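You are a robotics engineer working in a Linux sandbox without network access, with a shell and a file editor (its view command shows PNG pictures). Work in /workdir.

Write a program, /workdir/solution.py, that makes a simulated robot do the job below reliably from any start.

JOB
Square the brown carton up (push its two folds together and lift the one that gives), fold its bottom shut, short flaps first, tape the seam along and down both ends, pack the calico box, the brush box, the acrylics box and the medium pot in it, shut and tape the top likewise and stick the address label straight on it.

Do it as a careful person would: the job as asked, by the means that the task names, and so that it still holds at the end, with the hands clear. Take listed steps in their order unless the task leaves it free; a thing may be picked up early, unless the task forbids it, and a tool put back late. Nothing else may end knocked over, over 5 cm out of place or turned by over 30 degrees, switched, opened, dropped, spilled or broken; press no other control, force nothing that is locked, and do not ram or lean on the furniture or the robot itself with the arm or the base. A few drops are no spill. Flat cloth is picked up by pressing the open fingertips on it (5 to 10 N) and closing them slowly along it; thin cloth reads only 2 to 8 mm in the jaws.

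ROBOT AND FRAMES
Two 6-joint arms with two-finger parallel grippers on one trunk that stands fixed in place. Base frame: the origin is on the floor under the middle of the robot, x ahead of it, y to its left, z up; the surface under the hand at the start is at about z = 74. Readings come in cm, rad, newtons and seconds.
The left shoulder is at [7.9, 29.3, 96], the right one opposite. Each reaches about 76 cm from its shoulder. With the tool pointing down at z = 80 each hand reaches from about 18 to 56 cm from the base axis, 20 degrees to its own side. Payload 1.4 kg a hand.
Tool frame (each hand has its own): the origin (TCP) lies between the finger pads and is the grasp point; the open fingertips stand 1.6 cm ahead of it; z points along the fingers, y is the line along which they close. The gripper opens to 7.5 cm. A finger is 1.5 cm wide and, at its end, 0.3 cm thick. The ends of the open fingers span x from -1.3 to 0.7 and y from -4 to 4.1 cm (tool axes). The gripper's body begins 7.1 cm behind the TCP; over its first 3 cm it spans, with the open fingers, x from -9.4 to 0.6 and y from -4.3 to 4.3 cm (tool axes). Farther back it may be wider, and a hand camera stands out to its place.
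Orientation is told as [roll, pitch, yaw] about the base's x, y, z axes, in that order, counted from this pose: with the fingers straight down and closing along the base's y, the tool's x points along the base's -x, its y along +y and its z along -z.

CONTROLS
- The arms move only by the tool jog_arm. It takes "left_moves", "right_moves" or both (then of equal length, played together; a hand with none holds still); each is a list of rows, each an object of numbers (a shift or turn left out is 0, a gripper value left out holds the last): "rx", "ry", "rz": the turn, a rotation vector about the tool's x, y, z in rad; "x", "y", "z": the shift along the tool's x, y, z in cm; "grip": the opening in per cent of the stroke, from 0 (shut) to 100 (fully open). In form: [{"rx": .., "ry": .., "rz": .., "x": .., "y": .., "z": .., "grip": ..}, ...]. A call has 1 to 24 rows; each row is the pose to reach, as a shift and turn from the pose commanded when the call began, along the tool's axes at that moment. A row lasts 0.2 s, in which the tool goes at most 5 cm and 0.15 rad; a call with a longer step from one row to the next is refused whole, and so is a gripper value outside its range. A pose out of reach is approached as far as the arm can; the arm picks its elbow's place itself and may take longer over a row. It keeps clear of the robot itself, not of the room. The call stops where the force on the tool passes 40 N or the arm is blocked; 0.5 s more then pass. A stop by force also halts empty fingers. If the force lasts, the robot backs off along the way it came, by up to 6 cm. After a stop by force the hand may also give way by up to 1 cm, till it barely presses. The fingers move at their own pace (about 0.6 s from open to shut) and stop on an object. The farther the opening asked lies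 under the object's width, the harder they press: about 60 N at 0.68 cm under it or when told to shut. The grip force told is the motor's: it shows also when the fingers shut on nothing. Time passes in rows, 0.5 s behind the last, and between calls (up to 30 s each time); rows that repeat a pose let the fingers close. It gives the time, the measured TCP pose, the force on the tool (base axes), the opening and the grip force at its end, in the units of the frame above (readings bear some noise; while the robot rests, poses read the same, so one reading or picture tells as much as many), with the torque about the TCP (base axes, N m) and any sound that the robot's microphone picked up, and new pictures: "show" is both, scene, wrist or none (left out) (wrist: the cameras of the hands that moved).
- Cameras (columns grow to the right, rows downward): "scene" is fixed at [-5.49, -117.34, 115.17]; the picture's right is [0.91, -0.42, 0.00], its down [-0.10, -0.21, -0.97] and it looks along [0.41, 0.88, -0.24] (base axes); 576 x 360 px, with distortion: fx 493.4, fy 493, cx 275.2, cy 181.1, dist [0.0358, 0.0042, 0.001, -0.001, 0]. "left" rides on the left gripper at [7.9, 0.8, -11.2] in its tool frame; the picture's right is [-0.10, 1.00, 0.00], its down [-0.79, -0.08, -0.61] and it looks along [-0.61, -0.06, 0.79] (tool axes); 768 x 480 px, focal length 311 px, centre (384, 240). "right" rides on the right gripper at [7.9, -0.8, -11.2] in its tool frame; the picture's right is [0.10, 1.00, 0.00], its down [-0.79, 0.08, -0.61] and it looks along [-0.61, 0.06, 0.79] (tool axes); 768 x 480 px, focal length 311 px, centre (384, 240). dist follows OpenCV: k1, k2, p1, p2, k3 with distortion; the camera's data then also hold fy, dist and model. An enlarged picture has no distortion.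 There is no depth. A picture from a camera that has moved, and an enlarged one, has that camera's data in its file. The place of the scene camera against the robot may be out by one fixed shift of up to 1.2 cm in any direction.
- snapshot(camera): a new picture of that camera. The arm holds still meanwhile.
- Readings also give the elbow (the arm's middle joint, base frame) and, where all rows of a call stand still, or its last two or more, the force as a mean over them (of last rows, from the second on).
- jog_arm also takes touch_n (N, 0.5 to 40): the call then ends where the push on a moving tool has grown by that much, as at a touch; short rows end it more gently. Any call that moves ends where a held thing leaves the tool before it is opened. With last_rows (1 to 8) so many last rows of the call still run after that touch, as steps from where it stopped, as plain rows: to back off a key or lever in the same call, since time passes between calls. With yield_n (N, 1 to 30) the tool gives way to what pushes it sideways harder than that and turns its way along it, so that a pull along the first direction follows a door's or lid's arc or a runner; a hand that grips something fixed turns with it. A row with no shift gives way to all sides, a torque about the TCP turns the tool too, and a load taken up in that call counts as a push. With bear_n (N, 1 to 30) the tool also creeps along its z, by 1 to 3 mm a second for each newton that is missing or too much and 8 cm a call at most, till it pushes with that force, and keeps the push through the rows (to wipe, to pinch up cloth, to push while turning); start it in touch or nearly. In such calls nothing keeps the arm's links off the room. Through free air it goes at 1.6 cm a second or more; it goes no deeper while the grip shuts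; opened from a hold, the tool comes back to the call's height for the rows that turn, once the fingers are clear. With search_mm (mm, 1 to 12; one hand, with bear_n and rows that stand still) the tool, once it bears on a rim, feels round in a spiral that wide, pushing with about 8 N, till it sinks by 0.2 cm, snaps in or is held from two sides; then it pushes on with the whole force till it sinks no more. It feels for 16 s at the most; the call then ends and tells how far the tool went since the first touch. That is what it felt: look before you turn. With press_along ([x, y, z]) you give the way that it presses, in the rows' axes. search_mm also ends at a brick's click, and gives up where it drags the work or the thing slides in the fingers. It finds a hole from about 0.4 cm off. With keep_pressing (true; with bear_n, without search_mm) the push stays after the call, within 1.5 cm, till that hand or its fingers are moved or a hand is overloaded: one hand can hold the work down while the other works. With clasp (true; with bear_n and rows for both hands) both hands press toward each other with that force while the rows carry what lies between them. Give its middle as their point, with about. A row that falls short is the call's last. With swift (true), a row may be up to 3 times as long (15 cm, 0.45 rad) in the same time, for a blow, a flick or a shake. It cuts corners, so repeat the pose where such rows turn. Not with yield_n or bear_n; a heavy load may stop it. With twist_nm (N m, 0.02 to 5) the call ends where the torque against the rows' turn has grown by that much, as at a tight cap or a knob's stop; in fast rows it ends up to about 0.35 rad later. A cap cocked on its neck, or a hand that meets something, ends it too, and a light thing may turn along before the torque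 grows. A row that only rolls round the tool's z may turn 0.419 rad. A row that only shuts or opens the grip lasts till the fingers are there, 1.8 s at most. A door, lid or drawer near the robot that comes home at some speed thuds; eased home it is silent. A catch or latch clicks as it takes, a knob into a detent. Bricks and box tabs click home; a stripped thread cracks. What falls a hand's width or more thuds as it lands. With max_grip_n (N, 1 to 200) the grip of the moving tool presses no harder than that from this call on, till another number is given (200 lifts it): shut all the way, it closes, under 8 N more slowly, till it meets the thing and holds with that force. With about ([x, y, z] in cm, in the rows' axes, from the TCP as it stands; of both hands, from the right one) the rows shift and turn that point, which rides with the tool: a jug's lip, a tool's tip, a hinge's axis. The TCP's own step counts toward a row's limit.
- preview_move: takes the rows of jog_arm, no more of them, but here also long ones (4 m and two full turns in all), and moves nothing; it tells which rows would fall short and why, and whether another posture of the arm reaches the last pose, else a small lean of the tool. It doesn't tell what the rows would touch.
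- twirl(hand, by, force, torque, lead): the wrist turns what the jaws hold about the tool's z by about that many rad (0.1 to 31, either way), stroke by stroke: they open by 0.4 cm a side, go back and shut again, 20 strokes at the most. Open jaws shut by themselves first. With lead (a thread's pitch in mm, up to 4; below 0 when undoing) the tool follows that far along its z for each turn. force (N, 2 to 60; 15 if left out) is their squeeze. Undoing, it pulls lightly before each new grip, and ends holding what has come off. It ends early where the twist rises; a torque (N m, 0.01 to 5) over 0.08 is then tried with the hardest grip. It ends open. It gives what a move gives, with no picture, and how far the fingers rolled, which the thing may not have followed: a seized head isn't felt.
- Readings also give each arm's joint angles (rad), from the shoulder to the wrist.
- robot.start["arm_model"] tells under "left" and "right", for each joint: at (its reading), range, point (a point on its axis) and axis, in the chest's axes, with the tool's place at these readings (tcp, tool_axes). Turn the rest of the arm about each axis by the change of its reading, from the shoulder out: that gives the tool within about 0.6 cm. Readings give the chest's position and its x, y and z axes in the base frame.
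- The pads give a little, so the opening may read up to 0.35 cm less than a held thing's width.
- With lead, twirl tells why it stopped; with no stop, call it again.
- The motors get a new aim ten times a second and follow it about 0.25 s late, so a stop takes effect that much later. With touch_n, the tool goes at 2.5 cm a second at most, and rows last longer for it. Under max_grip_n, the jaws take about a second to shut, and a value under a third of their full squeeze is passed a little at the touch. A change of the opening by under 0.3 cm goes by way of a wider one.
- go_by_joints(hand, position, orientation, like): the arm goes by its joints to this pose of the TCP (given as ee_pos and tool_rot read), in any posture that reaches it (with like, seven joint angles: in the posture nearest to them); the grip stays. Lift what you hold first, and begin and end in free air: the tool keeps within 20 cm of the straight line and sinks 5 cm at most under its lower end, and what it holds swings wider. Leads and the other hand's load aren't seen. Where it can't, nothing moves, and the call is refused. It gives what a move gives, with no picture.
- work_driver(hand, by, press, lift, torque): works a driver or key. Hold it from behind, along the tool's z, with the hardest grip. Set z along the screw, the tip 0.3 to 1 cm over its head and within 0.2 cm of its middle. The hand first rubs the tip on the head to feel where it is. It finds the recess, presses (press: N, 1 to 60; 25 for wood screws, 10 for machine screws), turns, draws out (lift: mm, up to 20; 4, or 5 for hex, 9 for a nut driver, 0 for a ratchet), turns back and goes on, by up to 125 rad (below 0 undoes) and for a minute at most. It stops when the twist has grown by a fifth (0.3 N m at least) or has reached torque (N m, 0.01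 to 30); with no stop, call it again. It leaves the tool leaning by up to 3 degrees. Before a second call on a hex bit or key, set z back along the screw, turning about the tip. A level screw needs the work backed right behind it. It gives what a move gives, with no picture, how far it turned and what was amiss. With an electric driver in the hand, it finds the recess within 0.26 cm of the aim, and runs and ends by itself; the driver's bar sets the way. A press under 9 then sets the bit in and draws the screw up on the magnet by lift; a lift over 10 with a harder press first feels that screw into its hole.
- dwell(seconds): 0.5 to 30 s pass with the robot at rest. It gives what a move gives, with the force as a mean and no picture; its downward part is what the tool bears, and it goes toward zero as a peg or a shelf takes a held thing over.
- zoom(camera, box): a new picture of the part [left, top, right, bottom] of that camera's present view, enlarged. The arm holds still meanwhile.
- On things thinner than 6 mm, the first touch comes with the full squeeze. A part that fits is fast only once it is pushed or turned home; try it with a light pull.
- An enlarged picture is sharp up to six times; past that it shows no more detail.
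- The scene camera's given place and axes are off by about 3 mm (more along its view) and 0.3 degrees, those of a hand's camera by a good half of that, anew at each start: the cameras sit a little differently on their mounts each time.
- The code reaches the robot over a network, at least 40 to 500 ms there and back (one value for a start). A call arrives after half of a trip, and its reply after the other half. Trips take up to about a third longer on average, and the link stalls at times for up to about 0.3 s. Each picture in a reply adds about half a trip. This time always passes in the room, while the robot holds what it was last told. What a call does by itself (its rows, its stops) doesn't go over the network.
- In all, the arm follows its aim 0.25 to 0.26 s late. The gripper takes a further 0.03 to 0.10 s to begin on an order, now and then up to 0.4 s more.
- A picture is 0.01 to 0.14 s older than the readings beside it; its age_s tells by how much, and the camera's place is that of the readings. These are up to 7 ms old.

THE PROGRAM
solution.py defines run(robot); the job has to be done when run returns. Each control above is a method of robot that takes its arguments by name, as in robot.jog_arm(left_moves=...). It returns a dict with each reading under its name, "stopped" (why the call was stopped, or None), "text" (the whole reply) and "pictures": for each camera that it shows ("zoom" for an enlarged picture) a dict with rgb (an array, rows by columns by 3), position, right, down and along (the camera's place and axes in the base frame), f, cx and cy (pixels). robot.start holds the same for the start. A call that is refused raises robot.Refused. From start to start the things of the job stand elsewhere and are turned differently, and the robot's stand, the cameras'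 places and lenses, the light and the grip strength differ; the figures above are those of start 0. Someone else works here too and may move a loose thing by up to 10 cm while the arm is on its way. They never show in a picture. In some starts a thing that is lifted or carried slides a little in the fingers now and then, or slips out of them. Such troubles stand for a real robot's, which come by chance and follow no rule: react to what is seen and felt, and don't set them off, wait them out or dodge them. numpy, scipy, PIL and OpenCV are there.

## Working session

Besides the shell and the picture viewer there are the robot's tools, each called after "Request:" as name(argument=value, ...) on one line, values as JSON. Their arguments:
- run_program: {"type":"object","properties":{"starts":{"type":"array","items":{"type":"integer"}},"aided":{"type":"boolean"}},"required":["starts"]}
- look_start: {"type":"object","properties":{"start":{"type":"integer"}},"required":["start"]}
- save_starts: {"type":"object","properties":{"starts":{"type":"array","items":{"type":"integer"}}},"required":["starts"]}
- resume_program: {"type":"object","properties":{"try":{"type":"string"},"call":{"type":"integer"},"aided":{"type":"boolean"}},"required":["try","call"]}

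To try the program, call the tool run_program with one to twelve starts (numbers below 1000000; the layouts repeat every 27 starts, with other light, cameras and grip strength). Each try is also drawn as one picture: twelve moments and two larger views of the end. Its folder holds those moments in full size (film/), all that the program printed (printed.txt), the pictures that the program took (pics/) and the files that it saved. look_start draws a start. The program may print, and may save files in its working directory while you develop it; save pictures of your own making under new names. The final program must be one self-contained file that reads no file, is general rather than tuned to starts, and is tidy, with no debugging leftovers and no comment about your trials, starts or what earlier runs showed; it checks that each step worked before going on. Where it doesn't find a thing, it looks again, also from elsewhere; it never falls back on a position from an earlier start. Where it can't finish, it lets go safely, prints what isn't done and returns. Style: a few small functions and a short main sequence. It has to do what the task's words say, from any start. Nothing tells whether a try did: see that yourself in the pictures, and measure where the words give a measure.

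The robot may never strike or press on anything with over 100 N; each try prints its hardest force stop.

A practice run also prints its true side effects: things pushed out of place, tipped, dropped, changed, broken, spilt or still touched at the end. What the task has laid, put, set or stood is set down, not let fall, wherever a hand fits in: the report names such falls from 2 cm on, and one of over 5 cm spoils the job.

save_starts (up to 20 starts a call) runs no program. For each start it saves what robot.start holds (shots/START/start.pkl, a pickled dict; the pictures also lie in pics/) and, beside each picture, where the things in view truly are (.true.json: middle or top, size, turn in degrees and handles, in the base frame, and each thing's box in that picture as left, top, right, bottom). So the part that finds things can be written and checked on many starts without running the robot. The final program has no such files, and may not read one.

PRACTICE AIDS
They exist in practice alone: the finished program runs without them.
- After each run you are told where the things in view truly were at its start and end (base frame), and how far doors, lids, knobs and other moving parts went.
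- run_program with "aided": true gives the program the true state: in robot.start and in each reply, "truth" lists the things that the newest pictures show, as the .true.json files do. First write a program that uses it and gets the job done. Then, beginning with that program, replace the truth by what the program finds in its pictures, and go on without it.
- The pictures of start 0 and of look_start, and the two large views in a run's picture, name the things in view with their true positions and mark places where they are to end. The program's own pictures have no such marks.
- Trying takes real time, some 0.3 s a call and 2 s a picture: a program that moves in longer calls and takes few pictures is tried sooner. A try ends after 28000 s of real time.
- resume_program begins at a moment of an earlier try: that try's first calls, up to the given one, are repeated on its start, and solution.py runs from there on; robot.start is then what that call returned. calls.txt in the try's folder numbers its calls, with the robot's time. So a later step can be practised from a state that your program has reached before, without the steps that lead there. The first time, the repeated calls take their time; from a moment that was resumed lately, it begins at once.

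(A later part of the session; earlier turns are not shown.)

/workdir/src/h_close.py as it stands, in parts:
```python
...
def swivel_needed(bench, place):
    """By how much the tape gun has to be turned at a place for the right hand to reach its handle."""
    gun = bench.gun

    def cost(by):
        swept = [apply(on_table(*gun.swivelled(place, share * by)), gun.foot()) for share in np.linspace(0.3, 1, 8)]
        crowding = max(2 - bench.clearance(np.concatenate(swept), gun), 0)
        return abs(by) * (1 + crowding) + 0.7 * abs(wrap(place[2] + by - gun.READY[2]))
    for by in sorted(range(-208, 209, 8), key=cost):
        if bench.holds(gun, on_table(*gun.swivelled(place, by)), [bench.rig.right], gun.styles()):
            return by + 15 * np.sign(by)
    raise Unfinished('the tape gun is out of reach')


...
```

Request:
run_program(starts=[243,240,242,196,1,4,6,10,15,18,21,25], aided=true)

```text
start 243: the program ran to its end; ended at 829 s after 293 calls; force stops 1, the hardest at 40 N; side effects: none; picture: runs/129_start243/film.png
truly, at the start (base frame, cm): calico box middle [40.8, 2.0, 75.8], turned 14.0 degrees; brown carton inside top [47.8, -15.3, 81.8], turned -97.0 degrees; brush box middle [42.7, 11.3, 75.0], turned 22.0 degrees; acrylics box middle [30.5, 20.4, 75.7], turned 176.0 degrees; medium pot middle [58.1, 25.1, 75.9], turned -75.0 degrees; address label middle [61.5, 11.3, 81.5], turned -99.0 degrees; brown carton front bottom flap middle [43.5, -14.8, 74.2], turned to 0.0 degrees (shut 90.0, open 0.0); brown carton left bottom flap middle [44.3, -11.3, 74.8], turned to 0.0 degrees (shut 90.0, open 0.0); brown carton back bottom flap middle [41.6, -29.6, 75.1], turned to 0.0 degrees (shut 90.0, open 0.0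); brown carton right bottom flap middle [41.5, -33.2, 74.4], turned to -0.0 degrees (shut 90.0, open 0.0); brown carton left wall middle [52.5, -12.4, 74.8], turned to 2.0 degrees (shut 90.0, open 0.0); brown carton back wall middle [50.1, -30.7, 75.1], turned to 178.0 degrees (shut 90.0, open 0.0); brown carton right wall middle [49.7, -34.2, 74.4], turned to 2.0 degrees (shut 90.0, open 0.0); label feeder middle [65.3, 10.7, 77.7], turned -99.0 degrees; brown carton left top flap middle [60.6, -13.4, 74.8], turned to 0.0 degrees (shut 90.0, open 0.0); brown carton front top flap middle [60.6, -16.9, 74.2], turned to 0.0 degrees (shut 90.0, open 0.0)
truly, at the end (base frame, cm): brown carton middle [42.0, -19.3, 86.4], turned -40.0 degrees; calico box middle [44.8, 22.6, 75.8], turned 45.0 degrees; brown carton inside top [47.0, -13.5, 90.6], turned -40.0 degrees; brush box middle [42.7, 11.3, 75.0], turned 22.0 degrees; acrylics box middle [30.5, 20.4, 75.7], turned 176.0 degrees; address label middle [61.5, 11.3, 81.5], turned -99.0 degrees; used round brush middle [24.1, 53.8, 84.1], turned -45.0 degrees; used flat brush middle [25.1, 54.1, 84.6], turned -45.0 degrees; used filbert brush middle [25.2, 55.3, 83.6], turned -45.0 degrees; red tape gun middle [50.0, -62.5, 76.7], turned 6.0 degrees; brown brush pot middle [23.3, 55.9, 80.2], turned -45.0 degrees; brown carton front bottom flap middle [44.0, -17.0, 93.6], turned to 52.0 degrees (shut 90.0, open 0.0)
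truly, parts that move: brown carton front bottom flap turns from 90 (shut) to 0 (open) degrees: 0 at the start, 0 to 90.3 on the way, 52 at the end; brown carton left bottom flap turns from 90 (shut) to 0 (open) degrees: 0 at the start, 0 to 110.9 on the way, 86.6 at the end; brown carton back bottom flap turns from 90 (shut) to 0 (open) degrees: 0 at the start, -10.2 to 77.8 on the way, 37.8 at the end; brown carton right bottom flap turns from 90 (shut) to 0 (open) degrees: -0 at the start, -0 to 118.3 on the way, 87.6 at the end; brown carton left wall turns from 90 (shut) to 0 (open) degrees: 2 at the start, 2 to 135 on the way, 90.6 at the end; brown carton back wall turns from 90 (shut) to 0 (open) degrees: 178 at the start, 45 to 178 on the way, 89.4 at the end; brown carton right wall turns from 90 (shut) to 0 (open) degrees: 2 at the start, 2 to 135 on the way, 90.6 at the end; brown carton left top flap turns from 90 (shut) to 0 (open) degrees: 0 at the start, 0 to 1.1 on the way, 1.1 at the end

start 240: the program ran to its end; ended at 1244 s after 475 calls; force stops 0; side effects: kit gun on the floor; picture: runs/129_start240/film.png
truly, at the start (base frame, cm): calico box middle [40.3, -0.6, 75.8], turned 12.0 degrees; brown carton inside top [49.6, -16.6, 81.8], turned -85.0 degrees; brush box middle [39.9, 4.5, 75.0], turned 8.0 degrees; acrylics box middle [43.7, 22.1, 75.7], turned 93.0 degrees; medium pot middle [28.4, 12.0, 75.9], turned -133.0 degrees; address label middle [54.6, 11.4, 81.5], turned -97.0 degrees; brown carton front bottom flap middle [45.2, -16.9, 74.2], turned to 0.0 degrees (shut 90.0, open 0.0); brown carton left bottom flap middle [45.3, -13.4, 74.8], turned to 0.0 degrees (shut 90.0, open 0.0); brown carton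 back bottom flap middle [46.4, -31.8, 75.1], turned to 0.0 degrees (shut 90.0, open 0.0); brown carton left wall middle [53.5, -12.7, 74.8], turned to 2.0 degrees (shut 90.0, open 0.0); brown carton right bottom flap middle [47.1, -35.3, 74.4], turned to -0.0 degrees (shut 90.0, open 0.0); brown carton back wall middle [55.0, -31.1, 75.1], turned to 178.0 degrees (shut 90.0, open 0.0); label feeder middle [58.4, 10.9, 77.7], turned -97.0 degrees; brown carton right wall middle [55.3, -34.7, 74.4], turned to 2.0 degrees (shut 90.0, open 0.0); brown carton left top flap middle [61.7, -12.0, 74.8], turned to 0.0 degrees (shut 90.0, open 0.0); brown carton front top flap middle [62.4, -15.5, 74.2], turned to 0.0 degrees (shut 90.0, open 0.0)
truly, at the end (base frame, cm): brown carton middle [45.1, -17.3, 86.4], turned -22.0 degrees; calico box middle [31.3, 18.3, 75.8], turned -33.0 degrees; brown carton inside top [48.0, -10.2, 90.6], turned -22.0 degrees; brush box middle [39.9, 4.5, 75.0], turned 8.0 degrees; acrylics box middle [43.7, 22.1, 75.7], turned 93.0 degrees; medium pot middle [28.4, 12.0, 75.9], turned -133.0 degrees; address label middle [54.6, 11.4, 81.5], turned -97.0 degrees; used round brush middle [20.6, 50.2, 84.1], turned -45.0 degrees; used flat brush middle [21.6, 50.6, 84.6], turned -45.0 degrees; used filbert brush middle [21.7, 51.8, 83.6], turned -45.0 degrees; brown brush pot middle [19.8, 52.3, 80.2], turned -45.0 degrees; brown carton front bottom flap middle [46.2, -14.6, 93.7], turned to 50.2 degrees (shut 90.0, open 0.0)
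truly, parts that move: brown carton front bottom flap turns from 90 (shut) to 0 (open) degrees: 0 at the start, -0.4 to 90.3 on the way, 50.2 at the end; brown carton left bottom flap turns from 90 (shut) to 0 (open) degrees: 0 at the start, 0 to 106.5 on the way, 86.5 at the end; brown carton back bottom flap turns from 90 (shut) to 0 (open) degrees: 0 at the start, -2.1 to 76.7 on the way, 37.1 at the end; brown carton left wall turns from 90 (shut) to 0 (open) degrees: 2 at the start, 2 to 135 on the way, 90.5 at the end; brown carton right bottom flap turns from 90 (shut) to 0 (open) degrees: -0 at the start, -0 to 115.3 on the way, 87.4 at the end; brown carton back wall turns from 90 (shut) to 0 (open) degrees: 178 at the start, 45 to 178 on the way, 89.5 at the end; brown carton right wall turns from 90 (shut) to 0 (open) degrees: 2 at the start, 2 to 135 on the way, 90.5 at the end; brown carton left top flap turns from 90 (shut) to 0 (open) degrees: 0 at the start, 0 to 0 on the way, 0 at the end

start 242: the program ran to its end; ended at 915 s after 309 calls; force stops 0; side effects: none; picture: runs/129_start242/film.png
truly, at the start (base frame, cm): brown carton middle [48.0, -17.3, 74.2], turned -54.0 degrees; calico box middle [38.7, -0.8, 75.8], turned 17.0 degrees; brown carton inside top [44.6, -19.8, 81.8], turned -54.0 degrees; brush box middle [38.7, 5.1, 75.0], turned 21.0 degrees; acrylics box middle [33.1, 14.8, 75.7], turned -136.0 degrees; medium pot middle [46.2, 24.3, 75.9], turned 169.0 degrees; address label middle [55.4, 9.8, 81.5], turned -59.0 degrees; brown carton left bottom flap middle [39.2, -19.3, 74.8], turned to 0.0 degrees (shut 90.0, open 0.0); brown carton front bottom flap middle [41.0, -22.4, 74.2], turned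 to 0.0 degrees (shut 90.0, open 0.0); brown brush pot middle [19.8, 52.3, 80.2], turned -45.0 degrees; brown carton left wall middle [45.9, -14.5, 74.8], turned to 2.0 degrees (shut 90.0, open 0.0); brown carton left top flap middle [52.6, -9.7, 74.8], turned to 0.0 degrees (shut 90.0, open 0.0); brown carton back bottom flap middle [49.7, -34.5, 75.1], turned to 0.0 degrees (shut 90.0, open 0.0); brown carton front top flap middle [55.0, -12.3, 74.2], turned to 0.0 degrees (shut 90.0, open 0.0); brown carton back wall middle [56.7, -29.5, 75.1], turned to 178.0 degrees (shut 90.0, open 0.0); brown carton right bottom flap middle [52.1, -37.2, 74.4], turned to -0.0 degrees (shut 90.0, open 0.0)
truly, at the end (base frame, cm): brown carton middle [43.7, -17.2, 86.4], turned -30.0 degrees; calico box middle [28.9, 21.1, 75.8], turned 47.0 degrees; brown carton inside top [47.5, -10.6, 90.6], turned -30.0 degrees; brush box middle [38.7, 5.4, 75.0], turned 22.0 degrees; acrylics box middle [33.1, 14.8, 75.7], turned -136.0 degrees; medium pot middle [46.2, 24.3, 75.9], turned 169.0 degrees; address label middle [55.4, 9.8, 81.5], turned -59.0 degrees; red tape gun middle [58.2, -49.6, 76.9], turned 42.0 degrees; brown brush pot middle [19.8, 52.3, 80.2], turned -45.0 degrees; brown carton front bottom flap middle [45.1, -14.6, 93.6], turned to 51.0 degrees (shut 90.0, open 0.0); brown carton right bottom flap middle [53.9, -14.2, 91.0], turned to 86.8 degrees (shut 90.0, open 0.0); brown carton right wall middle [57.2, -16.2, 86.4], turned to 89.7 degrees (shut 90.0, open 0.0); brown carton front top flap middle [43.6, -17.3, 77.8], turned to -1.4 degrees (shut 90.0, open 0.0); brown carton right top flap middle [57.2, -16.2, 78.2], turned to 0.0 degrees (shut 90.0, open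 0.0); brown carton back bottom flap middle [50.2, -6.0, 94.2], turned to 38.9 degrees (shut 90.0, open 0.0); brown carton left bottom flap middle [41.1, -6.9, 91.0], turned to 87.2 degrees (shut 90.0, open 0.0)
truly, parts that move: brown carton left bottom flap turns from 90 (shut) to 0 (open) degrees: 0 at the start, 0 to 112 on the way, 87.2 at the end; brown carton front bottom flap turns from 90 (shut) to 0 (open) degrees: 0 at the start, -0.1 to 90.3 on the way, 51 at the end; brown carton left wall turns from 90 (shut) to 0 (open) degrees: 2 at the start, 2 to 135 on the way, 89.7 at the end; brown carton left top flap turns from 90 (shut) to 0 (open) degrees: 0 at the start, 0 to 0 on the way, 0 at the end; brown carton back bottom flap turns from 90 (shut) to 0 (open) degrees: 0 at the start, 0 to 77.9 on the way, 38.9 at the end; brown carton front top flap turns from 90 (shut) to 0 (open) degrees: 0 at the start, -1.5 to 4.4 on the way, -1.4 at the end; brown carton back wall turns from 90 (shut) to 0 (open) degrees: 178 at the start, 45 to 178 on the way, 90.3 at the end; brown carton right bottom flap turns from 90 (shut) to 0 (open) degrees: -0 at the start, -0 to 112.5 on the way, 86.8 at the end

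start 196: the program ran to its end; ended at 883 s after 339 calls; force stops 0; side effects: none; picture: runs/129_start196/film.png
truly, at the start (base frame, cm): brown carton middle [50.8, -22.6, 74.2], turned -79.0 degrees; calico box middle [43.7, -3.3, 75.8], turned 31.0 degrees; brown carton inside top [46.6, -23.4, 81.8], turned -79.0 degrees; brush box middle [35.1, 4.4, 75.0], turned 37.0 degrees; acrylics box middle [34.3, 23.1, 75.7], turned -121.0 degrees; medium pot middle [54.6, 20.7, 75.9], turned -112.0 degrees; address label middle [59.9, 8.4, 81.5], turned -77.0 degrees; brown carton left bottom flap middle [42.0, -20.7, 74.8], turned to 0.0 degrees (shut 90.0, open 0.0); brown carton front bottom flap middle [42.3, -24.2, 74.2], turned to 0.0 degrees (shut 90.0, open 0.0); brown carton left wall middle [50.1, -19.1, 74.8], turned to 2.0 degrees (shut 90.0, open 0.0); label feeder middle [63.6, 9.2, 77.7], turned -77.0 degrees; brown carton back bottom flap middle [45.2, -38.9, 75.1], turned to 0.0 degrees (shut 90.0, open 0.0); brown carton left top flap middle [58.2, -17.5, 74.8], turned to 0.0 degrees (shut 90.0, open 0.0); brown carton front top flap middle [59.2, -20.9, 74.2], turned to 0.0 degrees (shut 90.0, open 0.0); brown carton right bottom flap middle [46.3, -42.3, 74.4], turned to -0.0 degrees (shut 90.0, open 0.0); brown carton back wall middle [53.7, -37.3, 75.1], turned to 178.0 degrees (shut 90.0, open 0.0)
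truly, at the end (base frame, cm): brown carton middle [40.8, -20.5, 86.4], turned -41.0 degrees; calico box middle [31.8, 12.0, 75.8], turned 30.0 degrees; brown carton inside top [45.9, -14.7, 90.6], turned -41.0 degrees; brush box middle [35.1, 4.4, 75.0], turned 37.0 degrees; acrylics box middle [34.3, 23.1, 75.7], turned -121.0 degrees; address label middle [59.9, 8.4, 81.5], turned -77.0 degrees; red tape gun middle [56.1, -50.1, 76.9], turned 42.0 degrees; brown carton right wall middle [54.2, -22.0, 86.4], turned to 90.7 degrees (shut 90.0, open 0.0); brown carton right bottom flap middle [51.3, -19.6, 91.0], turned to 87.7 degrees (shut 90.0, open 0.0); brown carton front bottom flap middle [42.8, -18.2, 93.6], turned to 52.1 degrees (shut 90.0, open 0.0); brown brush pot middle [19.8, 52.3, 80.2], turned -45.0 degrees; brown carton right top flap middle [54.2, -22.0, 78.2], turned to 0.0 degrees (shut 90.0, open 0.0); brown carton front top flap middle [40.9, -20.5, 77.8], turned to 1.2 degrees (shut 90.0, open 0.0); brown carton back bottom flap middle [49.3, -10.5, 94.3], turned to 36.9 degrees (shut 90.0, open 0.0); brown carton left bottom flap middle [40.3, -9.8, 91.1], turned to 86.5 degrees (shut 90.0, open 0.0); brown carton back wall middle [50.8, -8.8, 86.4], turned to 89.3 degrees (shut 90.0, open 0.0)
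truly, parts that move: brown carton left bottom flap turns from 90 (shut) to 0 (open) degrees: 0 at the start, 0 to 105.5 on the way, 86.5 at the end; brown carton front bottom flap turns from 90 (shut) to 0 (open) degrees: 0 at the start, 0 to 90.3 on the way, 52.1 at the end; brown carton left wall turns from 90 (shut) to 0 (open) degrees: 2 at the start, 2 to 135 on the way, 90.7 at the end; brown carton back bottom flap turns from 90 (shut) to 0 (open) degrees: 0 at the start, -1.4 to 76.9 on the way, 36.9 at the end; brown carton left top flap turns from 90 (shut) to 0 (open) degrees: 0 at the start, 0 to 0 on the way, -0 at the end; brown carton front top flap turns from 90 (shut) to 0 (open) degrees: 0 at the start, -0.5 to 3.7 on the way, 1.2 at the end; brown carton right bottom flap turns from 90 (shut) to 0 (open) degrees: -0 at the start, -0 to 118.7 on the way, 87.7 at the end; brown carton back wall turns from 90 (shut) to 0 (open) degrees: 178 at the start, 45 to 178 on the way, 89.3 at the end

start 1: the program ran to its end; ended at 1307 s after 404 calls; force stops 3, the hardest at 51 N; side effects: none; picture: runs/129_start1/film.png
truly, at the start (base frame, cm): brown carton middle [52.3, -15.9, 74.2], turned -78.0 degrees; calico box middle [35.0, -1.7, 75.8], turned 29.0 degrees; brown carton inside top [48.1, -16.8, 81.8], turned -78.0 degrees; brush box middle [35.4, 5.4, 75.0], turned 13.0 degrees; acrylics box middle [26.8, 19.9, 75.7], turned -138.0 degrees; medium pot middle [38.7, 26.0, 75.9], turned -125.0 degrees; address label middle [45.8, 15.9, 81.5], turned -57.0 degrees; brown carton left bottom flap middle [43.5, -14.2, 74.8], turned to 0.0 degrees (shut 90.0, open 0.0); brown carton front bottom flap middle [43.8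, -17.7, 74.2], turned to 0.0 degrees (shut 90.0, open 0.0); brown carton left wall middle [51.5, -12.5, 74.8], turned to 2.0 degrees (shut 90.0, open 0.0); brown carton back bottom flap middle [47.0, -32.4, 75.1], turned to 0.0 degrees (shut 90.0, open 0.0); label feeder middle [49.0, 17.9, 77.7], turned -57.0 degrees; brown carton left top flap middle [59.6, -10.8, 74.8], turned to 0.0 degrees (shut 90.0, open 0.0); brown carton right bottom flap middle [48.1, -35.7, 74.4], turned to -0.0 degrees (shut 90.0, open 0.0); brown carton front top flap middle [60.7, -14.1, 74.2], turned to 0.0 degrees (shut 90.0, open 0.0); brown carton back wall middle [55.4, -30.6, 75.1], turned to 178.0 degrees (shut 90.0, open 0.0)
truly, at the end (base frame, cm): brown carton middle [36.8, -16.4, 89.5], turned -57.0 degrees; calico box middle [29.7, 12.0, 75.8], turned 28.0 degrees; brown carton inside top [40.4, -14.1, 81.9], turned -57.0 degrees; brush box middle [35.4, 5.4, 75.0], turned 13.0 degrees; acrylics box middle [26.8, 19.9, 75.7], turned -138.0 degrees; medium pot middle [38.7, 26.0, 75.9], turned -125.0 degrees; address label middle [45.8, 15.9, 81.5], turned -57.0 degrees; brown carton front top flap middle [29.6, -21.1, 89.4], turned to 1.6 degrees (shut 90.0, open 0.0); brown carton right top flap middle [36.2, -30.4, 81.9], turned to -0.3 degrees (shut 90.0, open 0.0); brown carton left top flap middle [23.4, -10.7, 81.8], turned to -16.8 degrees (shut 90.0, open 0.0); brown carton left wall middle [30.8, -7.2, 81.8], turned to 88.5 degrees (shut 90.0, open 0.0); brown carton front bottom flap middle [44.0, -11.7, 90.4], turned to -12.4 degrees (shut 90.0, open 0.0); brown carton right wall middle [43.1, -25.9, 81.9], turned to 88.5 degrees (shut 90.0, open 0.0); brown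 carton left bottom flap middle [37.9, -6.5, 81.9], turned to 60.3 degrees (shut 90.0, open 0.0); brown carton back top flap middle [29.9, -21.4, 74.8], turned to 9.0 degrees (shut 90.0, open 0.0); brown carton back wall middle [37.1, -16.7, 74.2], turned to 91.5 degrees (shut 90.0, open 0.0)
truly, parts that move: brown carton left bottom flap turns from 90 (shut) to 0 (open) degrees: 0 at the start, 0 to 111 on the way, 60.3 at the end; brown carton front bottom flap turns from 90 (shut) to 0 (open) degrees: 0 at the start, -36.5 to 40.4 on the way, -12.4 at the end; brown carton left wall turns from 90 (shut) to 0 (open) degrees: 2 at the start, 2 to 135 on the way, 88.5 at the end; brown carton back bottom flap turns from 90 (shut) to 0 (open) degrees: 0 at the start, -0.7 to 1.2 on the way, 0.1 at the end; brown carton left top flap turns from 90 (shut) to 0 (open) degrees: 0 at the start, -16.8 to 0 on the way, -16.8 at the end; brown carton right bottom flap turns from 90 (shut) to 0 (open) degrees: -0 at the start, -0 to 119.7 on the way, 62.6 at the end; brown carton front top flap turns from 90 (shut) to 0 (open) degrees: 0 at the start, 0 to 3.3 on the way, 1.6 at the end; brown carton back wall turns from 90 (shut) to 0 (open) degrees: 178 at the start, 45 to 178 on the way, 91.5 at the end

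start 4: the program ran to its end; ended at 1081 s after 395 calls; force stops 1, the hardest at 40 N; side effects: none; picture: runs/129_start4/film.png
truly, at the start (base frame, cm): calico box middle [42.9, -4.7, 75.8], turned 13.0 degrees; brown carton inside top [47.6, -22.2, 81.8], turned -84.0 degrees; brush box middle [41.3, 4.4, 75.0], turned 34.0 degrees; acrylics box middle [39.2, 19.9, 75.7], turned 48.0 degrees; medium pot middle [54.2, 11.6, 75.9], turned -47.0 degrees; address label middle [61.1, 2.8, 81.5], turned -57.0 degrees; used flat brush middle [25.1, 47.0, 84.6], turned -45.0 degrees; used round brush middle [24.1, 46.7, 84.1], turned -45.0 degrees; used filbert brush middle [25.2, 48.2, 83.6], turned -45.0 degrees; brown brush pot middle [23.3, 48.8, 80.2], turned -45.0 degrees; brown carton left bottom flap middle [43.2, -19.2, 74.8], turned to 0.0 degrees (shut 90.0, open 0.0); brown carton front bottom flap middle [43.2, -22.7, 74.2], turned to 0.0 degrees (shut 90.0, open 0.0); brown carton left wall middle [51.4, -18.3, 74.8], turned to 2.0 degrees (shut 90.0, open 0.0); brown carton back bottom flap middle [44.9, -37.6, 75.1], turned to 0.0 degrees (shut 90.0, open 0.0); brown carton left top flap middle [59.6, -17.4, 74.8], turned to 0.0 degrees (shut 90.0, open 0.0); brown carton right bottom flap middle [45.7, -41.1, 74.4], turned to -0.0 degrees (shut 90.0, open 0.0)
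truly, at the end (base frame, cm): brown carton middle [42.4, -20.7, 86.4], turned -38.0 degrees; calico box middle [29.1, 14.3, 75.8], turned 89.0 degrees; brown carton inside top [47.1, -14.6, 90.6], turned -38.0 degrees; brush box middle [41.3, 4.4, 75.0], turned 34.0 degrees; acrylics box middle [39.2, 19.9, 75.7], turned 48.0 degrees; address label middle [61.1, 2.8, 81.5], turned -57.0 degrees; red tape gun middle [56.1, -49.7, 76.9], turned 44.0 degrees; brown carton front bottom flap middle [44.2, -18.4, 93.6], turned to 50.9 degrees (shut 90.0, open 0.0); brown carton right wall middle [55.9, -21.4, 86.4], turned to 90.6 degrees (shut 90.0, open 0.0); brown carton right bottom flap middle [52.8, -19.1, 91.0], turned to 87.5 degrees (shut 90.0, open 0.0); brown brush pot middle [23.7, 48.8, 80.2], turned -50.0 degrees; brown carton front top flap middle [42.4, -20.7, 77.8], turned to 0.3 degrees (shut 90.0, open 0.0); brown carton right top flap middle [55.9, -21.4, 78.2], turned to -0.0 degrees (shut 90.0, open 0.0); brown carton back bottom flap middle [50.2, -10.3, 94.2], turned to 37.5 degrees (shut 90.0, open 0.0); brown carton left bottom flap middle [41.2, -10.0, 91.1], turned to 86.5 degrees (shut 90.0, open 0.0); brown carton back wall middle [51.6, -8.4, 86.4], turned to 89.4 degrees (shut 90.0, open 0.0)
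truly, parts that move: brown carton left bottom flap turns from 90 (shut) to 0 (open) degrees: 0 at the start, -4.3 to 111 on the way, 86.5 at the end; brown carton front bottom flap turns from 90 (shut) to 0 (open) degrees: 0 at the start, -0.1 to 88 on the way, 50.9 at the end; brown carton left wall turns from 90 (shut) to 0 (open) degrees: 2 at the start, 2 to 135 on the way, 90.6 at the end; brown carton back bottom flap turns from 90 (shut) to 0 (open) degrees: 0 at the start, 0 to 76.9 on the way, 37.5 at the end; brown carton left top flap turns from 90 (shut) to 0 (open) degrees: 0 at the start, 0 to 1.4 on the way, 1.2 at the end; brown carton right bottom flap turns from 90 (shut) to 0 (open) degrees: -0 at the start, -0.6 to 118.5 on the way, 87.5 at the end; brown carton front top flap turns from 90 (shut) to 0 (open) degrees: 0 at the start, -1.4 to 1.1 on the way, 0.3 at the end; brown carton back wall turns from 90 (shut) to 0 (open) degrees: 178 at the start, 45 to 178 on the way, 89.4 at the end

start 6: the program ran to its end; ended at 983 s after 377 calls; force stops 0; side effects: none; picture: runs/129_start6/film.png
truly, at the start (base frame, cm): brown carton middle [54.5, -20.2, 74.2], turned -84.0 degrees; calico box middle [46.1, -2.7, 75.8], turned 11.0 degrees; brown carton inside top [50.3, -20.7, 81.8], turned -84.0 degrees; brush box middle [45.2, 1.6, 75.0], turned 8.0 degrees; acrylics box middle [37.4, 19.0, 75.7], turned 53.0 degrees; medium pot middle [41.9, 12.9, 75.9], turned -42.0 degrees; address label middle [58.1, 16.0, 81.5], turned -54.0 degrees; used round brush middle [27.6, 50.2, 84.1], turned -45.0 degrees; used flat brush middle [28.6, 50.6, 84.6], turned -45.0 degrees; used filbert brush middle [28.8, 51.8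, 83.6], turned -45.0 degrees; brown brush pot middle [26.9, 52.3, 80.2], turned -45.0 degrees; brown carton left bottom flap middle [45.9, -17.7, 74.8], turned to 0.0 degrees (shut 90.0, open 0.0); brown carton front bottom flap middle [45.9, -21.2, 74.2], turned to 0.0 degrees (shut 90.0, open 0.0); brown carton left wall middle [54.1, -16.7, 74.8], turned to 2.0 degrees (shut 90.0, open 0.0); brown carton back bottom flap middle [47.6, -36.1, 75.1], turned to 0.0 degrees (shut 90.0, open 0.0); brown carton right bottom flap middle [48.4, -39.5, 74.4], turned to -0.0 degrees (shut 90.0, open 0.0)
truly, at the end (base frame, cm): brown carton middle [40.0, -20.1, 86.4], turned -44.0 degrees; calico box middle [49.7, 25.9, 75.8], turned 57.0 degrees; brown carton inside top [45.3, -14.6, 90.6], turned -44.0 degrees; brush box middle [54.9, 7.4, 75.5], turned -22.0 degrees; acrylics box middle [37.4, 19.0, 75.7], turned 53.0 degrees; medium pot middle [41.9, 12.9, 75.9], turned -42.0 degrees; address label middle [58.1, 16.0, 81.5], turned -54.0 degrees; red tape gun middle [61.3, -47.4, 76.9], turned 38.0 degrees; brown carton right wall middle [53.4, -22.2, 86.4], turned to 90.5 degrees (shut 90.0, open 0.0); brown carton right bottom flap middle [50.6, -19.6, 91.0], turned to 87.5 degrees (shut 90.0, open 0.0); brown carton front bottom flap middle [42.1, -18.0, 93.6], turned to 50.9 degrees (shut 90.0, open 0.0); brown carton right top flap middle [53.4, -22.2, 78.2], turned to 0.1 degrees (shut 90.0, open 0.0); brown brush pot middle [26.9, 52.3, 80.2], turned -45.0 degrees; brown carton front top flap middle [40.1, -20.1, 77.8], turned to 0.9 degrees (shut 90.0, open 0.0); brown carton back bottom flap middle [48.9, -10.7, 94.2], turned to 39.6 degrees (shut 90.0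, open 0.0); brown carton left bottom flap middle [40.0, -9.4, 91.1], turned to 86.6 degrees (shut 90.0, open 0.0)
truly, parts that move: brown carton left bottom flap turns from 90 (shut) to 0 (open) degrees: 0 at the start, 0 to 93.9 on the way, 86.6 at the end; brown carton front bottom flap turns from 90 (shut) to 0 (open) degrees: 0 at the start, 0 to 90.3 on the way, 50.9 at the end; brown carton left wall turns from 90 (shut) to 0 (open) degrees: 2 at the start, 2 to 135 on the way, 90.6 at the end; brown carton back bottom flap turns from 90 (shut) to 0 (open) degrees: 0 at the start, -1.3 to 77.9 on the way, 39.6 at the end; brown carton right bottom flap turns from 90 (shut) to 0 (open) degrees: -0 at the start, -0 to 120.4 on the way, 87.5 at the end; brown carton left top flap turns from 90 (shut) to 0 (open) degrees: 0 at the start, 0 to 0 on the way, 0 at the end; brown carton front top flap turns from 90 (shut) to 0 (open) degrees: 0 at the start, -4.2 to 2.1 on the way, 0.9 at the end; brown carton back wall turns from 90 (shut) to 0 (open) degrees: 178 at the start, 45 to 178 on the way, 89.5 at the end

start 10: the program ran to its end; ended at 869 s after 296 calls; force stops 0; side effects: kit carton front bottom is still touched; picture: runs/129_start10/film.png
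truly, at the start (base frame, cm): brown carton middle [49.7, -22.2, 74.2], turned -78.0 degrees; calico box middle [43.6, -5.1, 75.8], turned 3.0 degrees; brown carton inside top [45.6, -23.0, 81.8], turned -78.0 degrees; brush box middle [44.4, 0.4, 75.0], turned 13.0 degrees; acrylics box middle [33.1, 7.5, 75.7], turned 5.0 degrees; medium pot middle [53.3, 13.7, 75.9], turned 61.0 degrees; address label middle [60.4, 4.8, 81.5], turned -70.0 degrees; brown carton left bottom flap middle [41.0, -20.4, 74.8], turned to 0.0 degrees (shut 90.0, open 0.0); brown carton front bottom flap middle [41.3, -23.9, 74.2], turned to 0.0 degrees (shut 90.0, open 0.0); brown carton left wall middle [49.0, -18.7, 74.8], turned to 2.0 degrees (shut 90.0, open 0.0); brown carton back bottom flap middle [44.3, -38.6, 75.1], turned to 0.0 degrees (shut 90.0, open 0.0); brown carton right bottom flap middle [45.4, -42.0, 74.4], turned to -0.0 degrees (shut 90.0, open 0.0); brown carton left top flap middle [57.1, -17.1, 74.8], turned to 0.0 degrees (shut 90.0, open 0.0); brown carton back wall middle [52.7, -36.9, 75.1], turned to 178.0 degrees (shut 90.0, open 0.0); brown carton front top flap middle [58.2, -20.4, 74.2], turned to 0.0 degrees (shut 90.0, open 0.0); label feeder middle [64.0, 6.1, 77.7], turned -70.0 degrees
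truly, at the end (base frame, cm): brown carton middle [38.4, -18.6, 86.4], turned -43.0 degrees; calico box middle [36.4, 15.5, 75.8], turned 2.0 degrees; brown carton inside top [43.6, -12.9, 90.6], turned -43.0 degrees; brush box middle [44.3, 21.8, 75.0], turned -1.0 degrees; acrylics box middle [33.1, 7.5, 75.7], turned 5.0 degrees; address label middle [60.4, 4.8, 81.5], turned -70.0 degrees; brown carton right wall middle [51.9, -20.5, 86.4], turned to 90.1 degrees (shut 90.0, open 0.0); brown carton right top flap middle [51.8, -20.5, 78.2], turned to -0.0 degrees (shut 90.0, open 0.0); brown carton right bottom flap middle [49.0, -17.9, 91.0], turned to 87.8 degrees (shut 90.0, open 0.0); red tape gun middle [52.5, -46.1, 76.7], turned -70.0 degrees; brown carton front top flap middle [38.4, -18.6, 77.8], turned to -1.4 degrees (shut 90.0, open 0.0); brown carton front bottom flap middle [40.7, -16.1, 93.2], turned to 59.2 degrees (shut 90.0, open 0.0); brown carton back bottom flap middle [47.2, -9.0, 94.2], turned to 38.5 degrees (shut 90.0, open 0.0); brown carton back wall middle [48.8, -7.2, 86.4], turned to 89.9 degrees (shut 90.0, open 0.0); used round brush middle [24.1, 46.7, 84.1], turned -45.0 degrees; used flat brush middle [25.1, 47.0, 84.6], turned -45.0 degrees
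truly, parts that move: brown carton left bottom flap turns from 90 (shut) to 0 (open) degrees: 0 at the start, 0 to 112.9 on the way, 86.9 at the end; brown carton front bottom flap turns from 90 (shut) to 0 (open) degrees: 0 at the start, 0 to 90.3 on the way, 59.2 at the end; brown carton left wall turns from 90 (shut) to 0 (open) degrees: 2 at the start, 2 to 135 on the way, 90.1 at the end; brown carton back bottom flap turns from 90 (shut) to 0 (open) degrees: 0 at the start, -1.2 to 77 on the way, 38.5 at the end; brown carton right bottom flap turns from 90 (shut) to 0 (open) degrees: -0 at the start, -0 to 111.9 on the way, 87.8 at the end; brown carton left top flap turns from 90 (shut) to 0 (open) degrees: 0 at the start, 0 to 0 on the way, 0 at the end; brown carton back wall turns from 90 (shut) to 0 (open) degrees: 178 at the start, 45 to 178 on the way, 89.9 at the end; brown carton front top flap turns from 90 (shut) to 0 (open) degrees: 0 at the start, -3.2 to 1.6 on the way, -1.4 at the end

start 15: the program ran to its end; ended at 1053 s after 392 calls; force stops 0; side effects: kit gun on the floor; picture: runs/129_start15/film.png
truly, at the start (base frame, cm): brown carton middle [48.3, -6.8, 74.2], turned -78.0 degrees; calico box middle [36.6, 11.3, 75.8], turned 3.0 degrees; brown carton inside top [44.2, -7.7, 81.8], turned -78.0 degrees; brush box middle [36.8, 19.6, 75.0], turned 37.0 degrees; acrylics box middle [28.2, 30.4, 75.7], turned 1.0 degrees; medium pot middle [50.7, 33.6, 75.9], turned -124.0 degrees; address label middle [57.5, 22.1, 81.5], turned -77.0 degrees; brown carton left bottom flap middle [39.5, -5.1, 74.8], turned to 0.0 degrees (shut 90.0, open 0.0); brown carton front bottom flap middle [39.9, -8.6,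 74.2], turned to 0.0 degrees (shut 90.0, open 0.0); brown carton left wall middle [47.6, -3.4, 74.8], turned to 2.0 degrees (shut 90.0, open 0.0); brown carton back bottom flap middle [43.0, -23.3, 75.1], turned to 0.0 degrees (shut 90.0, open 0.0); brown carton right bottom flap middle [44.1, -26.6, 74.4], turned to -0.0 degrees (shut 90.0, open 0.0); brown carton back wall middle [51.4, -21.5, 75.1], turned to 178.0 degrees (shut 90.0, open 0.0); brown carton left top flap middle [55.6, -1.7, 74.8], turned to 0.0 degrees (shut 90.0, open 0.0); brown carton front top flap middle [56.8, -5.0, 74.2], turned to 0.0 degrees (shut 90.0, open 0.0); label feeder middle [61.2, 23.0, 77.7], turned -77.0 degrees
truly, at the end (base frame, cm): brown carton middle [37.1, -15.7, 86.4], turned -40.0 degrees; calico box middle [36.6, 11.3, 75.8], turned 3.0 degrees; brown carton inside top [42.0, -9.8, 90.6], turned -40.0 degrees; brush box middle [36.8, 19.6, 75.0], turned 37.0 degrees; acrylics box middle [28.2, 30.4, 75.7], turned 1.0 degrees; medium pot middle [50.7, 33.6, 75.9], turned -124.0 degrees; brown carton front bottom flap middle [39.0, -13.4, 93.6], turned to 50.5 degrees (shut 90.0, open 0.0); brown carton right bottom flap middle [47.8, -14.5, 91.0], turned to 86.6 degrees (shut 90.0, open 0.0)
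truly, parts that move: brown carton left bottom flap turns from 90 (shut) to 0 (open) degrees: 0 at the start, 0 to 113.5 on the way, 87.3 at the end; brown carton front bottom flap turns from 90 (shut) to 0 (open) degrees: 0 at the start, 0 to 90.3 on the way, 50.5 at the end; brown carton left wall turns from 90 (shut) to 0 (open) degrees: 2 at the start, 2 to 135 on the way, 89.5 at the end; brown carton back bottom flap turns from 90 (shut) to 0 (open) degrees: 0 at the start, 0 to 76.7 on the way, 37.6 at the end; brown carton right bottom flap turns from 90 (shut) to 0 (open) degrees: -0 at the start, -0 to 112.7 on the way, 86.6 at the end; brown carton back wall turns from 90 (shut) to 0 (open) degrees: 178 at the start, 45 to 178 on the way, 90.5 at the end; brown carton left top flap turns from 90 (shut) to 0 (open) degrees: 0 at the start, 0 to 0 on the way, 0 at the end; brown carton front top flap turns from 90 (shut) to 0 (open) degrees: 0 at the start, 0 to 3.4 on the way, 1.6 at the end

start 18: the program ran to its end; ended at 895 s after 330 calls; force stops 0; side effects: none; picture: runs/129_start18/film.png
truly, at the start (base frame, cm): brown carton middle [51.6, -11.8, 74.2], turned -82.0 degrees; calico box middle [40.8, 7.6, 75.8], turned 15.0 degrees; brown carton inside top [47.4, -12.4, 81.8], turned -82.0 degrees; brush box middle [40.0, 13.4, 75.0], turned 18.0 degrees; acrylics box middle [36.2, 29.7, 75.7], turned 10.0 degrees; medium pot middle [50.9, 29.8, 75.9], turned -145.0 degrees; address label middle [59.9, 23.5, 81.5], turned -57.0 degrees; brown carton left bottom flap middle [42.9, -9.5, 74.8], turned to 0.0 degrees (shut 90.0, open 0.0); brown carton front bottom flap middle [43.0, -13.0, 74.2], turned to 0.0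 degrees (shut 90.0, open 0.0); brown carton back bottom flap middle [45.1, -27.9, 75.1], turned to 0.0 degrees (shut 90.0, open 0.0); brown carton left wall middle [51.1, -8.3, 74.8], turned to 2.0 degrees (shut 90.0, open 0.0); brown carton right bottom flap middle [46.0, -31.3, 74.4], turned to -0.0 degrees (shut 90.0, open 0.0); brown carton back wall middle [53.7, -26.7, 75.1], turned to 178.0 degrees (shut 90.0, open 0.0); brown carton right wall middle [54.2, -30.2, 74.4], turned to 2.0 degrees (shut 90.0, open 0.0); brown carton left top flap middle [59.2, -7.2, 74.8], turned to 0.0 degrees (shut 90.0, open 0.0); brown carton front top flap middle [60.1, -10.6, 74.2], turned to 0.0 degrees (shut 90.0, open 0.0)
truly, at the end (base frame, cm): brown carton middle [47.3, -17.3, 85.4], turned -163.0 degrees; calico box middle [40.8, 7.6, 75.8], turned 15.0 degrees; brush box middle [40.0, 13.4, 75.0], turned 18.0 degrees; red tape gun middle [53.0, -45.2, 76.7], turned -84.0 degrees; brown carton front bottom flap middle [54.6, -20.0, 85.3], turned to 51.4 degrees (shut 90.0, open 0.0); brown carton right bottom flap middle [55.8, -14.8, 78.0], turned to 87.6 degrees (shut 90.0, open 0.0); brown carton back bottom flap middle [61.9, -13.1, 85.4], turned to 37.7 degrees (shut 90.0, open 0.0); brown carton left bottom flap middle [56.1, -14.8, 92.7], turned to 86.5 degrees (shut 90.0, open 0.0); brown carton right wall middle [52.4, -11.7, 74.2], turned to 90.6 degrees (shut 90.0, open 0.0); brown carton left wall middle [52.7, -11.6, 96.6], turned to 90.6 degrees (shut 90.0, open 0.0); brown carton back wall middle [57.8, -6.0, 85.4], turned to 89.4 degrees (shut 90.0, open 0.0); brown carton front top flap middle [41.0, -11.4, 85.4], turned to 0.1 degrees (shut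 90.0, open 0.0); brown carton right top flap middle [46.4, -6.1, 74.3], turned to 1.3 degrees (shut 90.0, open 0.0); brown carton left top flap middle [46.6, -6.0, 96.6], turned to 0.1 degrees (shut 90.0, open 0.0); brown carton back top flap middle [51.5, -0.1, 85.4], turned to 0.1 degrees (shut 90.0, open 0.0); carton leaflet middle [85.6, -10.0, 87.3], turned -76.0 degrees
truly, parts that move: brown carton left bottom flap turns from 90 (shut) to 0 (open) degrees: 0 at the start, 0 to 112 on the way, 86.5 at the end; brown carton front bottom flap turns from 90 (shut) to 0 (open) degrees: 0 at the start, 0 to 90.3 on the way, 51.4 at the end; brown carton back bottom flap turns from 90 (shut) to 0 (open) degrees: 0 at the start, 0 to 78.2 on the way, 37.7 at the end; brown carton left wall turns from 90 (shut) to 0 (open) degrees: 2 at the start, 2 to 135 on the way, 90.6 at the end; brown carton right bottom flap turns from 90 (shut) to 0 (open) degrees: -0 at the start, -0.1 to 113.5 on the way, 87.6 at the end; brown carton back wall turns from 90 (shut) to 0 (open) degrees: 178 at the start, 45 to 178 on the way, 89.4 at the end; brown carton right wall turns from 90 (shut) to 0 (open) degrees: 2 at the start, 2 to 135 on the way, 90.6 at the end; brown carton left top flap turns from 90 (shut) to 0 (open) degrees: 0 at the start, 0 to 0.1 on the way, 0.1 at the end

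start 21: the program ran to its end; ended at 879 s after 345 calls; force stops 0; side effects: none; picture: runs/129_start21/film.png
truly, at the start (base frame, cm): brown carton middle [55.7, -25.7, 74.2], turned -101.0 degrees; calico box middle [48.5, -4.5, 75.8], turned 14.0 degrees; brown carton inside top [51.6, -24.9, 81.8], turned -101.0 degrees; brush box middle [38.9, -0.8, 75.0], turned 51.0 degrees; acrylics box middle [40.0, 19.8, 75.7], turned 151.0 degrees; medium pot middle [49.1, 13.1, 75.9], turned 107.0 degrees; address label middle [58.5, 6.9, 81.5], turned -76.0 degrees; used flat brush middle [25.1, 47.0, 84.6], turned -45.0 degrees; used round brush middle [24.1, 46.7, 84.1], turned -45.0 degrees; used filbert brush middle [25.2, 48.2, 83.6], turned -45.0 degrees; brown brush pot middle [23.3, 48.8, 80.2], turned -45.0 degrees; brown carton front bottom flap middle [47.2, -24.0, 74.2], turned to 0.0 degrees (shut 90.0, open 0.0); brown carton left bottom flap middle [48.3, -20.6, 74.8], turned to 0.0 degrees (shut 90.0, open 0.0); brown carton back bottom flap middle [44.3, -38.7, 75.1], turned to 0.0 degrees (shut 90.0, open 0.0); brown carton right bottom flap middle [44.0, -42.2, 74.4], turned to -0.0 degrees (shut 90.0, open 0.0); brown carton left wall middle [56.4, -22.2, 74.8], turned to 2.0 degrees (shut 90.0, open 0.0)
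truly, at the end (base frame, cm): brown carton middle [41.1, -21.0, 86.4], turned -42.0 degrees; calico box middle [28.5, 14.1, 75.8], turned 89.0 degrees; brown carton inside top [46.3, -15.3, 90.6], turned -42.0 degrees; acrylics box middle [40.0, 19.8, 75.7], turned 151.0 degrees; address label middle [58.5, 6.9, 81.5], turned -76.0 degrees; red tape gun middle [57.6, -50.0, 76.9], turned 42.0 degrees; used round brush middle [24.1, 46.7, 84.1], turned -45.0 degrees; used flat brush middle [25.1, 47.0, 84.6], turned -45.0 degrees; used filbert brush middle [25.2, 48.2, 83.6], turned -45.0 degrees; brown carton right wall middle [54.5, -22.7, 86.4], turned to 90.7 degrees (shut 90.0, open 0.0); brown carton right bottom flap middle [51.7, -20.2, 91.0], turned to 87.7 degrees (shut 90.0, open 0.0); brown carton front bottom flap middle [43.2, -18.8, 93.6], turned to 52.1 degrees (shut 90.0, open 0.0); brown brush pot middle [23.3, 48.8, 80.2], turned -45.0 degrees; brown carton right top flap middle [54.5, -22.7, 78.2], turned to -0.0 degrees (shut 90.0, open 0.0); brown carton front top flap middle [41.2, -20.9, 77.8], turned to 1.1 degrees (shut 90.0, open 0.0); brown carton back bottom flap middle [49.7, -11.2, 94.2], turned to 37.6 degrees (shut 90.0, open 0.0)
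truly, parts that move: brown carton front bottom flap turns from 90 (shut) to 0 (open) degrees: 0 at the start, -0.1 to 90.3 on the way, 52.1 at the end; brown carton left bottom flap turns from 90 (shut) to 0 (open) degrees: 0 at the start, -3.7 to 109.8 on the way, 86.6 at the end; brown carton back bottom flap turns from 90 (shut) to 0 (open) degrees: 0 at the start, -1.4 to 78.1 on the way, 37.6 at the end; brown carton right bottom flap turns from 90 (shut) to 0 (open) degrees: -0 at the start, -0 to 109.1 on the way, 87.7 at the end; brown carton left wall turns from 90 (shut) to 0 (open) degrees: 2 at the start, 2 to 135 on the way, 90.7 at the end; brown carton back wall turns from 90 (shut) to 0 (open) degrees: 178 at the start, 45 to 178 on the way, 89.3 at the end; brown carton right wall turns from 90 (shut) to 0 (open) degrees: 2 at the start, 2 to 135 on the way, 90.7 at the end; brown carton back top flap turns from 90 (shut) to 0 (open) degrees: 0 at the start, -0.1 to 2.1 on the way, -0 at the end

start 25: the program ran to its end; ended at 1001 s after 365 calls; force stops 0; side effects: none; picture: runs/129_start25/film.png
truly, at the start (base frame, cm): brown carton middle [48.7, -12.6, 74.2], turned -87.0 degrees; calico box middle [36.6, 0.4, 75.8], turned 16.0 degrees; brown carton inside top [44.5, -12.9, 81.8], turned -87.0 degrees; brush box middle [36.8, 6.3, 75.0], turned 11.0 degrees; acrylics box middle [27.7, 18.4, 75.7], turned -111.0 degrees; medium pot middle [46.3, 25.9, 75.9], turned 19.0 degrees; address label middle [53.1, 14.5, 81.5], turned -98.0 degrees; brown carton left bottom flap middle [40.2, -9.6, 74.8], turned to 0.0 degrees (shut 90.0, open 0.0); brown carton front bottom flap middle [40.0, -13.1, 74.2],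 turned to 0.0 degrees (shut 90.0, open 0.0); brown carton left wall middle [48.5, -9.1, 74.8], turned to 2.0 degrees (shut 90.0, open 0.0); brown carton back bottom flap middle [40.9, -28.1, 75.1], turned to 0.0 degrees (shut 90.0, open 0.0); label feeder middle [56.9, 14.0, 77.7], turned -98.0 degrees; brown carton right bottom flap middle [41.5, -31.6, 74.4], turned to -0.0 degrees (shut 90.0, open 0.0); brown carton back wall middle [49.5, -27.6, 75.1], turned to 178.0 degrees (shut 90.0, open 0.0); brown carton left top flap middle [56.7, -8.6, 74.8], turned to 0.0 degrees (shut 90.0, open 0.0); brown carton front top flap middle [57.3, -12.1, 74.2], turned to 0.0 degrees (shut 90.0, open 0.0)
truly, at the end (base frame, cm): brown carton middle [42.8, -20.2, 86.4], turned -38.0 degrees; calico box middle [36.7, 20.6, 75.8], turned 77.0 degrees; brown carton inside top [47.5, -14.2, 90.6], turned -38.0 degrees; brush box middle [36.8, 6.3, 75.0], turned 11.0 degrees; acrylics box middle [27.7, 18.4, 75.7], turned -111.0 degrees; medium pot middle [46.3, 25.9, 75.9], turned 19.0 degrees; brown carton front bottom flap middle [44.6, -17.9, 93.6], turned to 50.5 degrees (shut 90.0, open 0.0); brown carton right bottom flap middle [53.2, -18.8, 91.0], turned to 87.5 degrees (shut 90.0, open 0.0); brown carton right wall middle [56.2, -21.1, 86.4], turned to 90.6 degrees (shut 90.0, open 0.0); red tape gun middle [62.4, -27.1, 78.9], turned -107.0 degrees; used round brush middle [17.0, 53.8, 84.1], turned -45.0 degrees; used flat brush middle [18.0, 54.1, 84.6], turned -45.0 degrees; brown carton front top flap middle [42.8, -20.2, 77.8], turned to 0.4 degrees (shut 90.0, open 0.0); brown carton right top flap middle [56.2, -21.1, 78.2], turned to -0.0 degrees (shut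 90.0, open 0.0); brown carton back bottom flap middle [50.7, -9.9, 94.3], turned to 37.2 degrees (shut 90.0, open 0.0); brown carton left bottom flap middle [41.7, -9.5, 91.1], turned to 86.4 degrees (shut 90.0, open 0.0)
truly, parts that move: brown carton left bottom flap turns from 90 (shut) to 0 (open) degrees: 0 at the start, 0 to 109 on the way, 86.4 at the end; brown carton front bottom flap turns from 90 (shut) to 0 (open) degrees: 0 at the start, 0 to 87.9 on the way, 50.5 at the end; brown carton left wall turns from 90 (shut) to 0 (open) degrees: 2 at the start, 2 to 135 on the way, 90.6 at the end; brown carton back bottom flap turns from 90 (shut) to 0 (open) degrees: 0 at the start, -1.3 to 76.8 on the way, 37.2 at the end; brown carton right bottom flap turns from 90 (shut) to 0 (open) degrees: -0 at the start, -0 to 113.2 on the way, 87.5 at the end; brown carton back wall turns from 90 (shut) to 0 (open) degrees: 178 at the start, 45 to 178 on the way, 89.4 at the end; brown carton left top flap turns from 90 (shut) to 0 (open) degrees: 0 at the start, 0 to 0 on the way, 0 at the end; brown carton front top flap turns from 90 (shut) to 0 (open) degrees: 0 at the start, -0.9 to 3.5 on the way, 0.4 at the end
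```

```bash
cd /workdir; for s in 243 240 242 196 4 6 10 15 18 21 25; do echo "#### $s"; grep -E '^(>>|<<|==|Mishap|GAVE|EXC|setup|   at)' runs/129_start$s/printed.txt | sed -n '/== folded/,$p' | sed -E 's/true //; s/^(>> [a-z_]+ \[[^t]*\]) \[[0-9].*/\1/; s/\. /  /g; s/ +/ /g; s/_gun//g; s/the tape gun //' | tr '\n' '|' | sed 's/|<</ </g; s/|==/\n==/g' | cut -c1-700; echo; done
```

```text
#### 243

#### 240

#### 242

#### 196

#### 4

#### 6

#### 10

#### 15

#### 18

#### 21

#### 25
```

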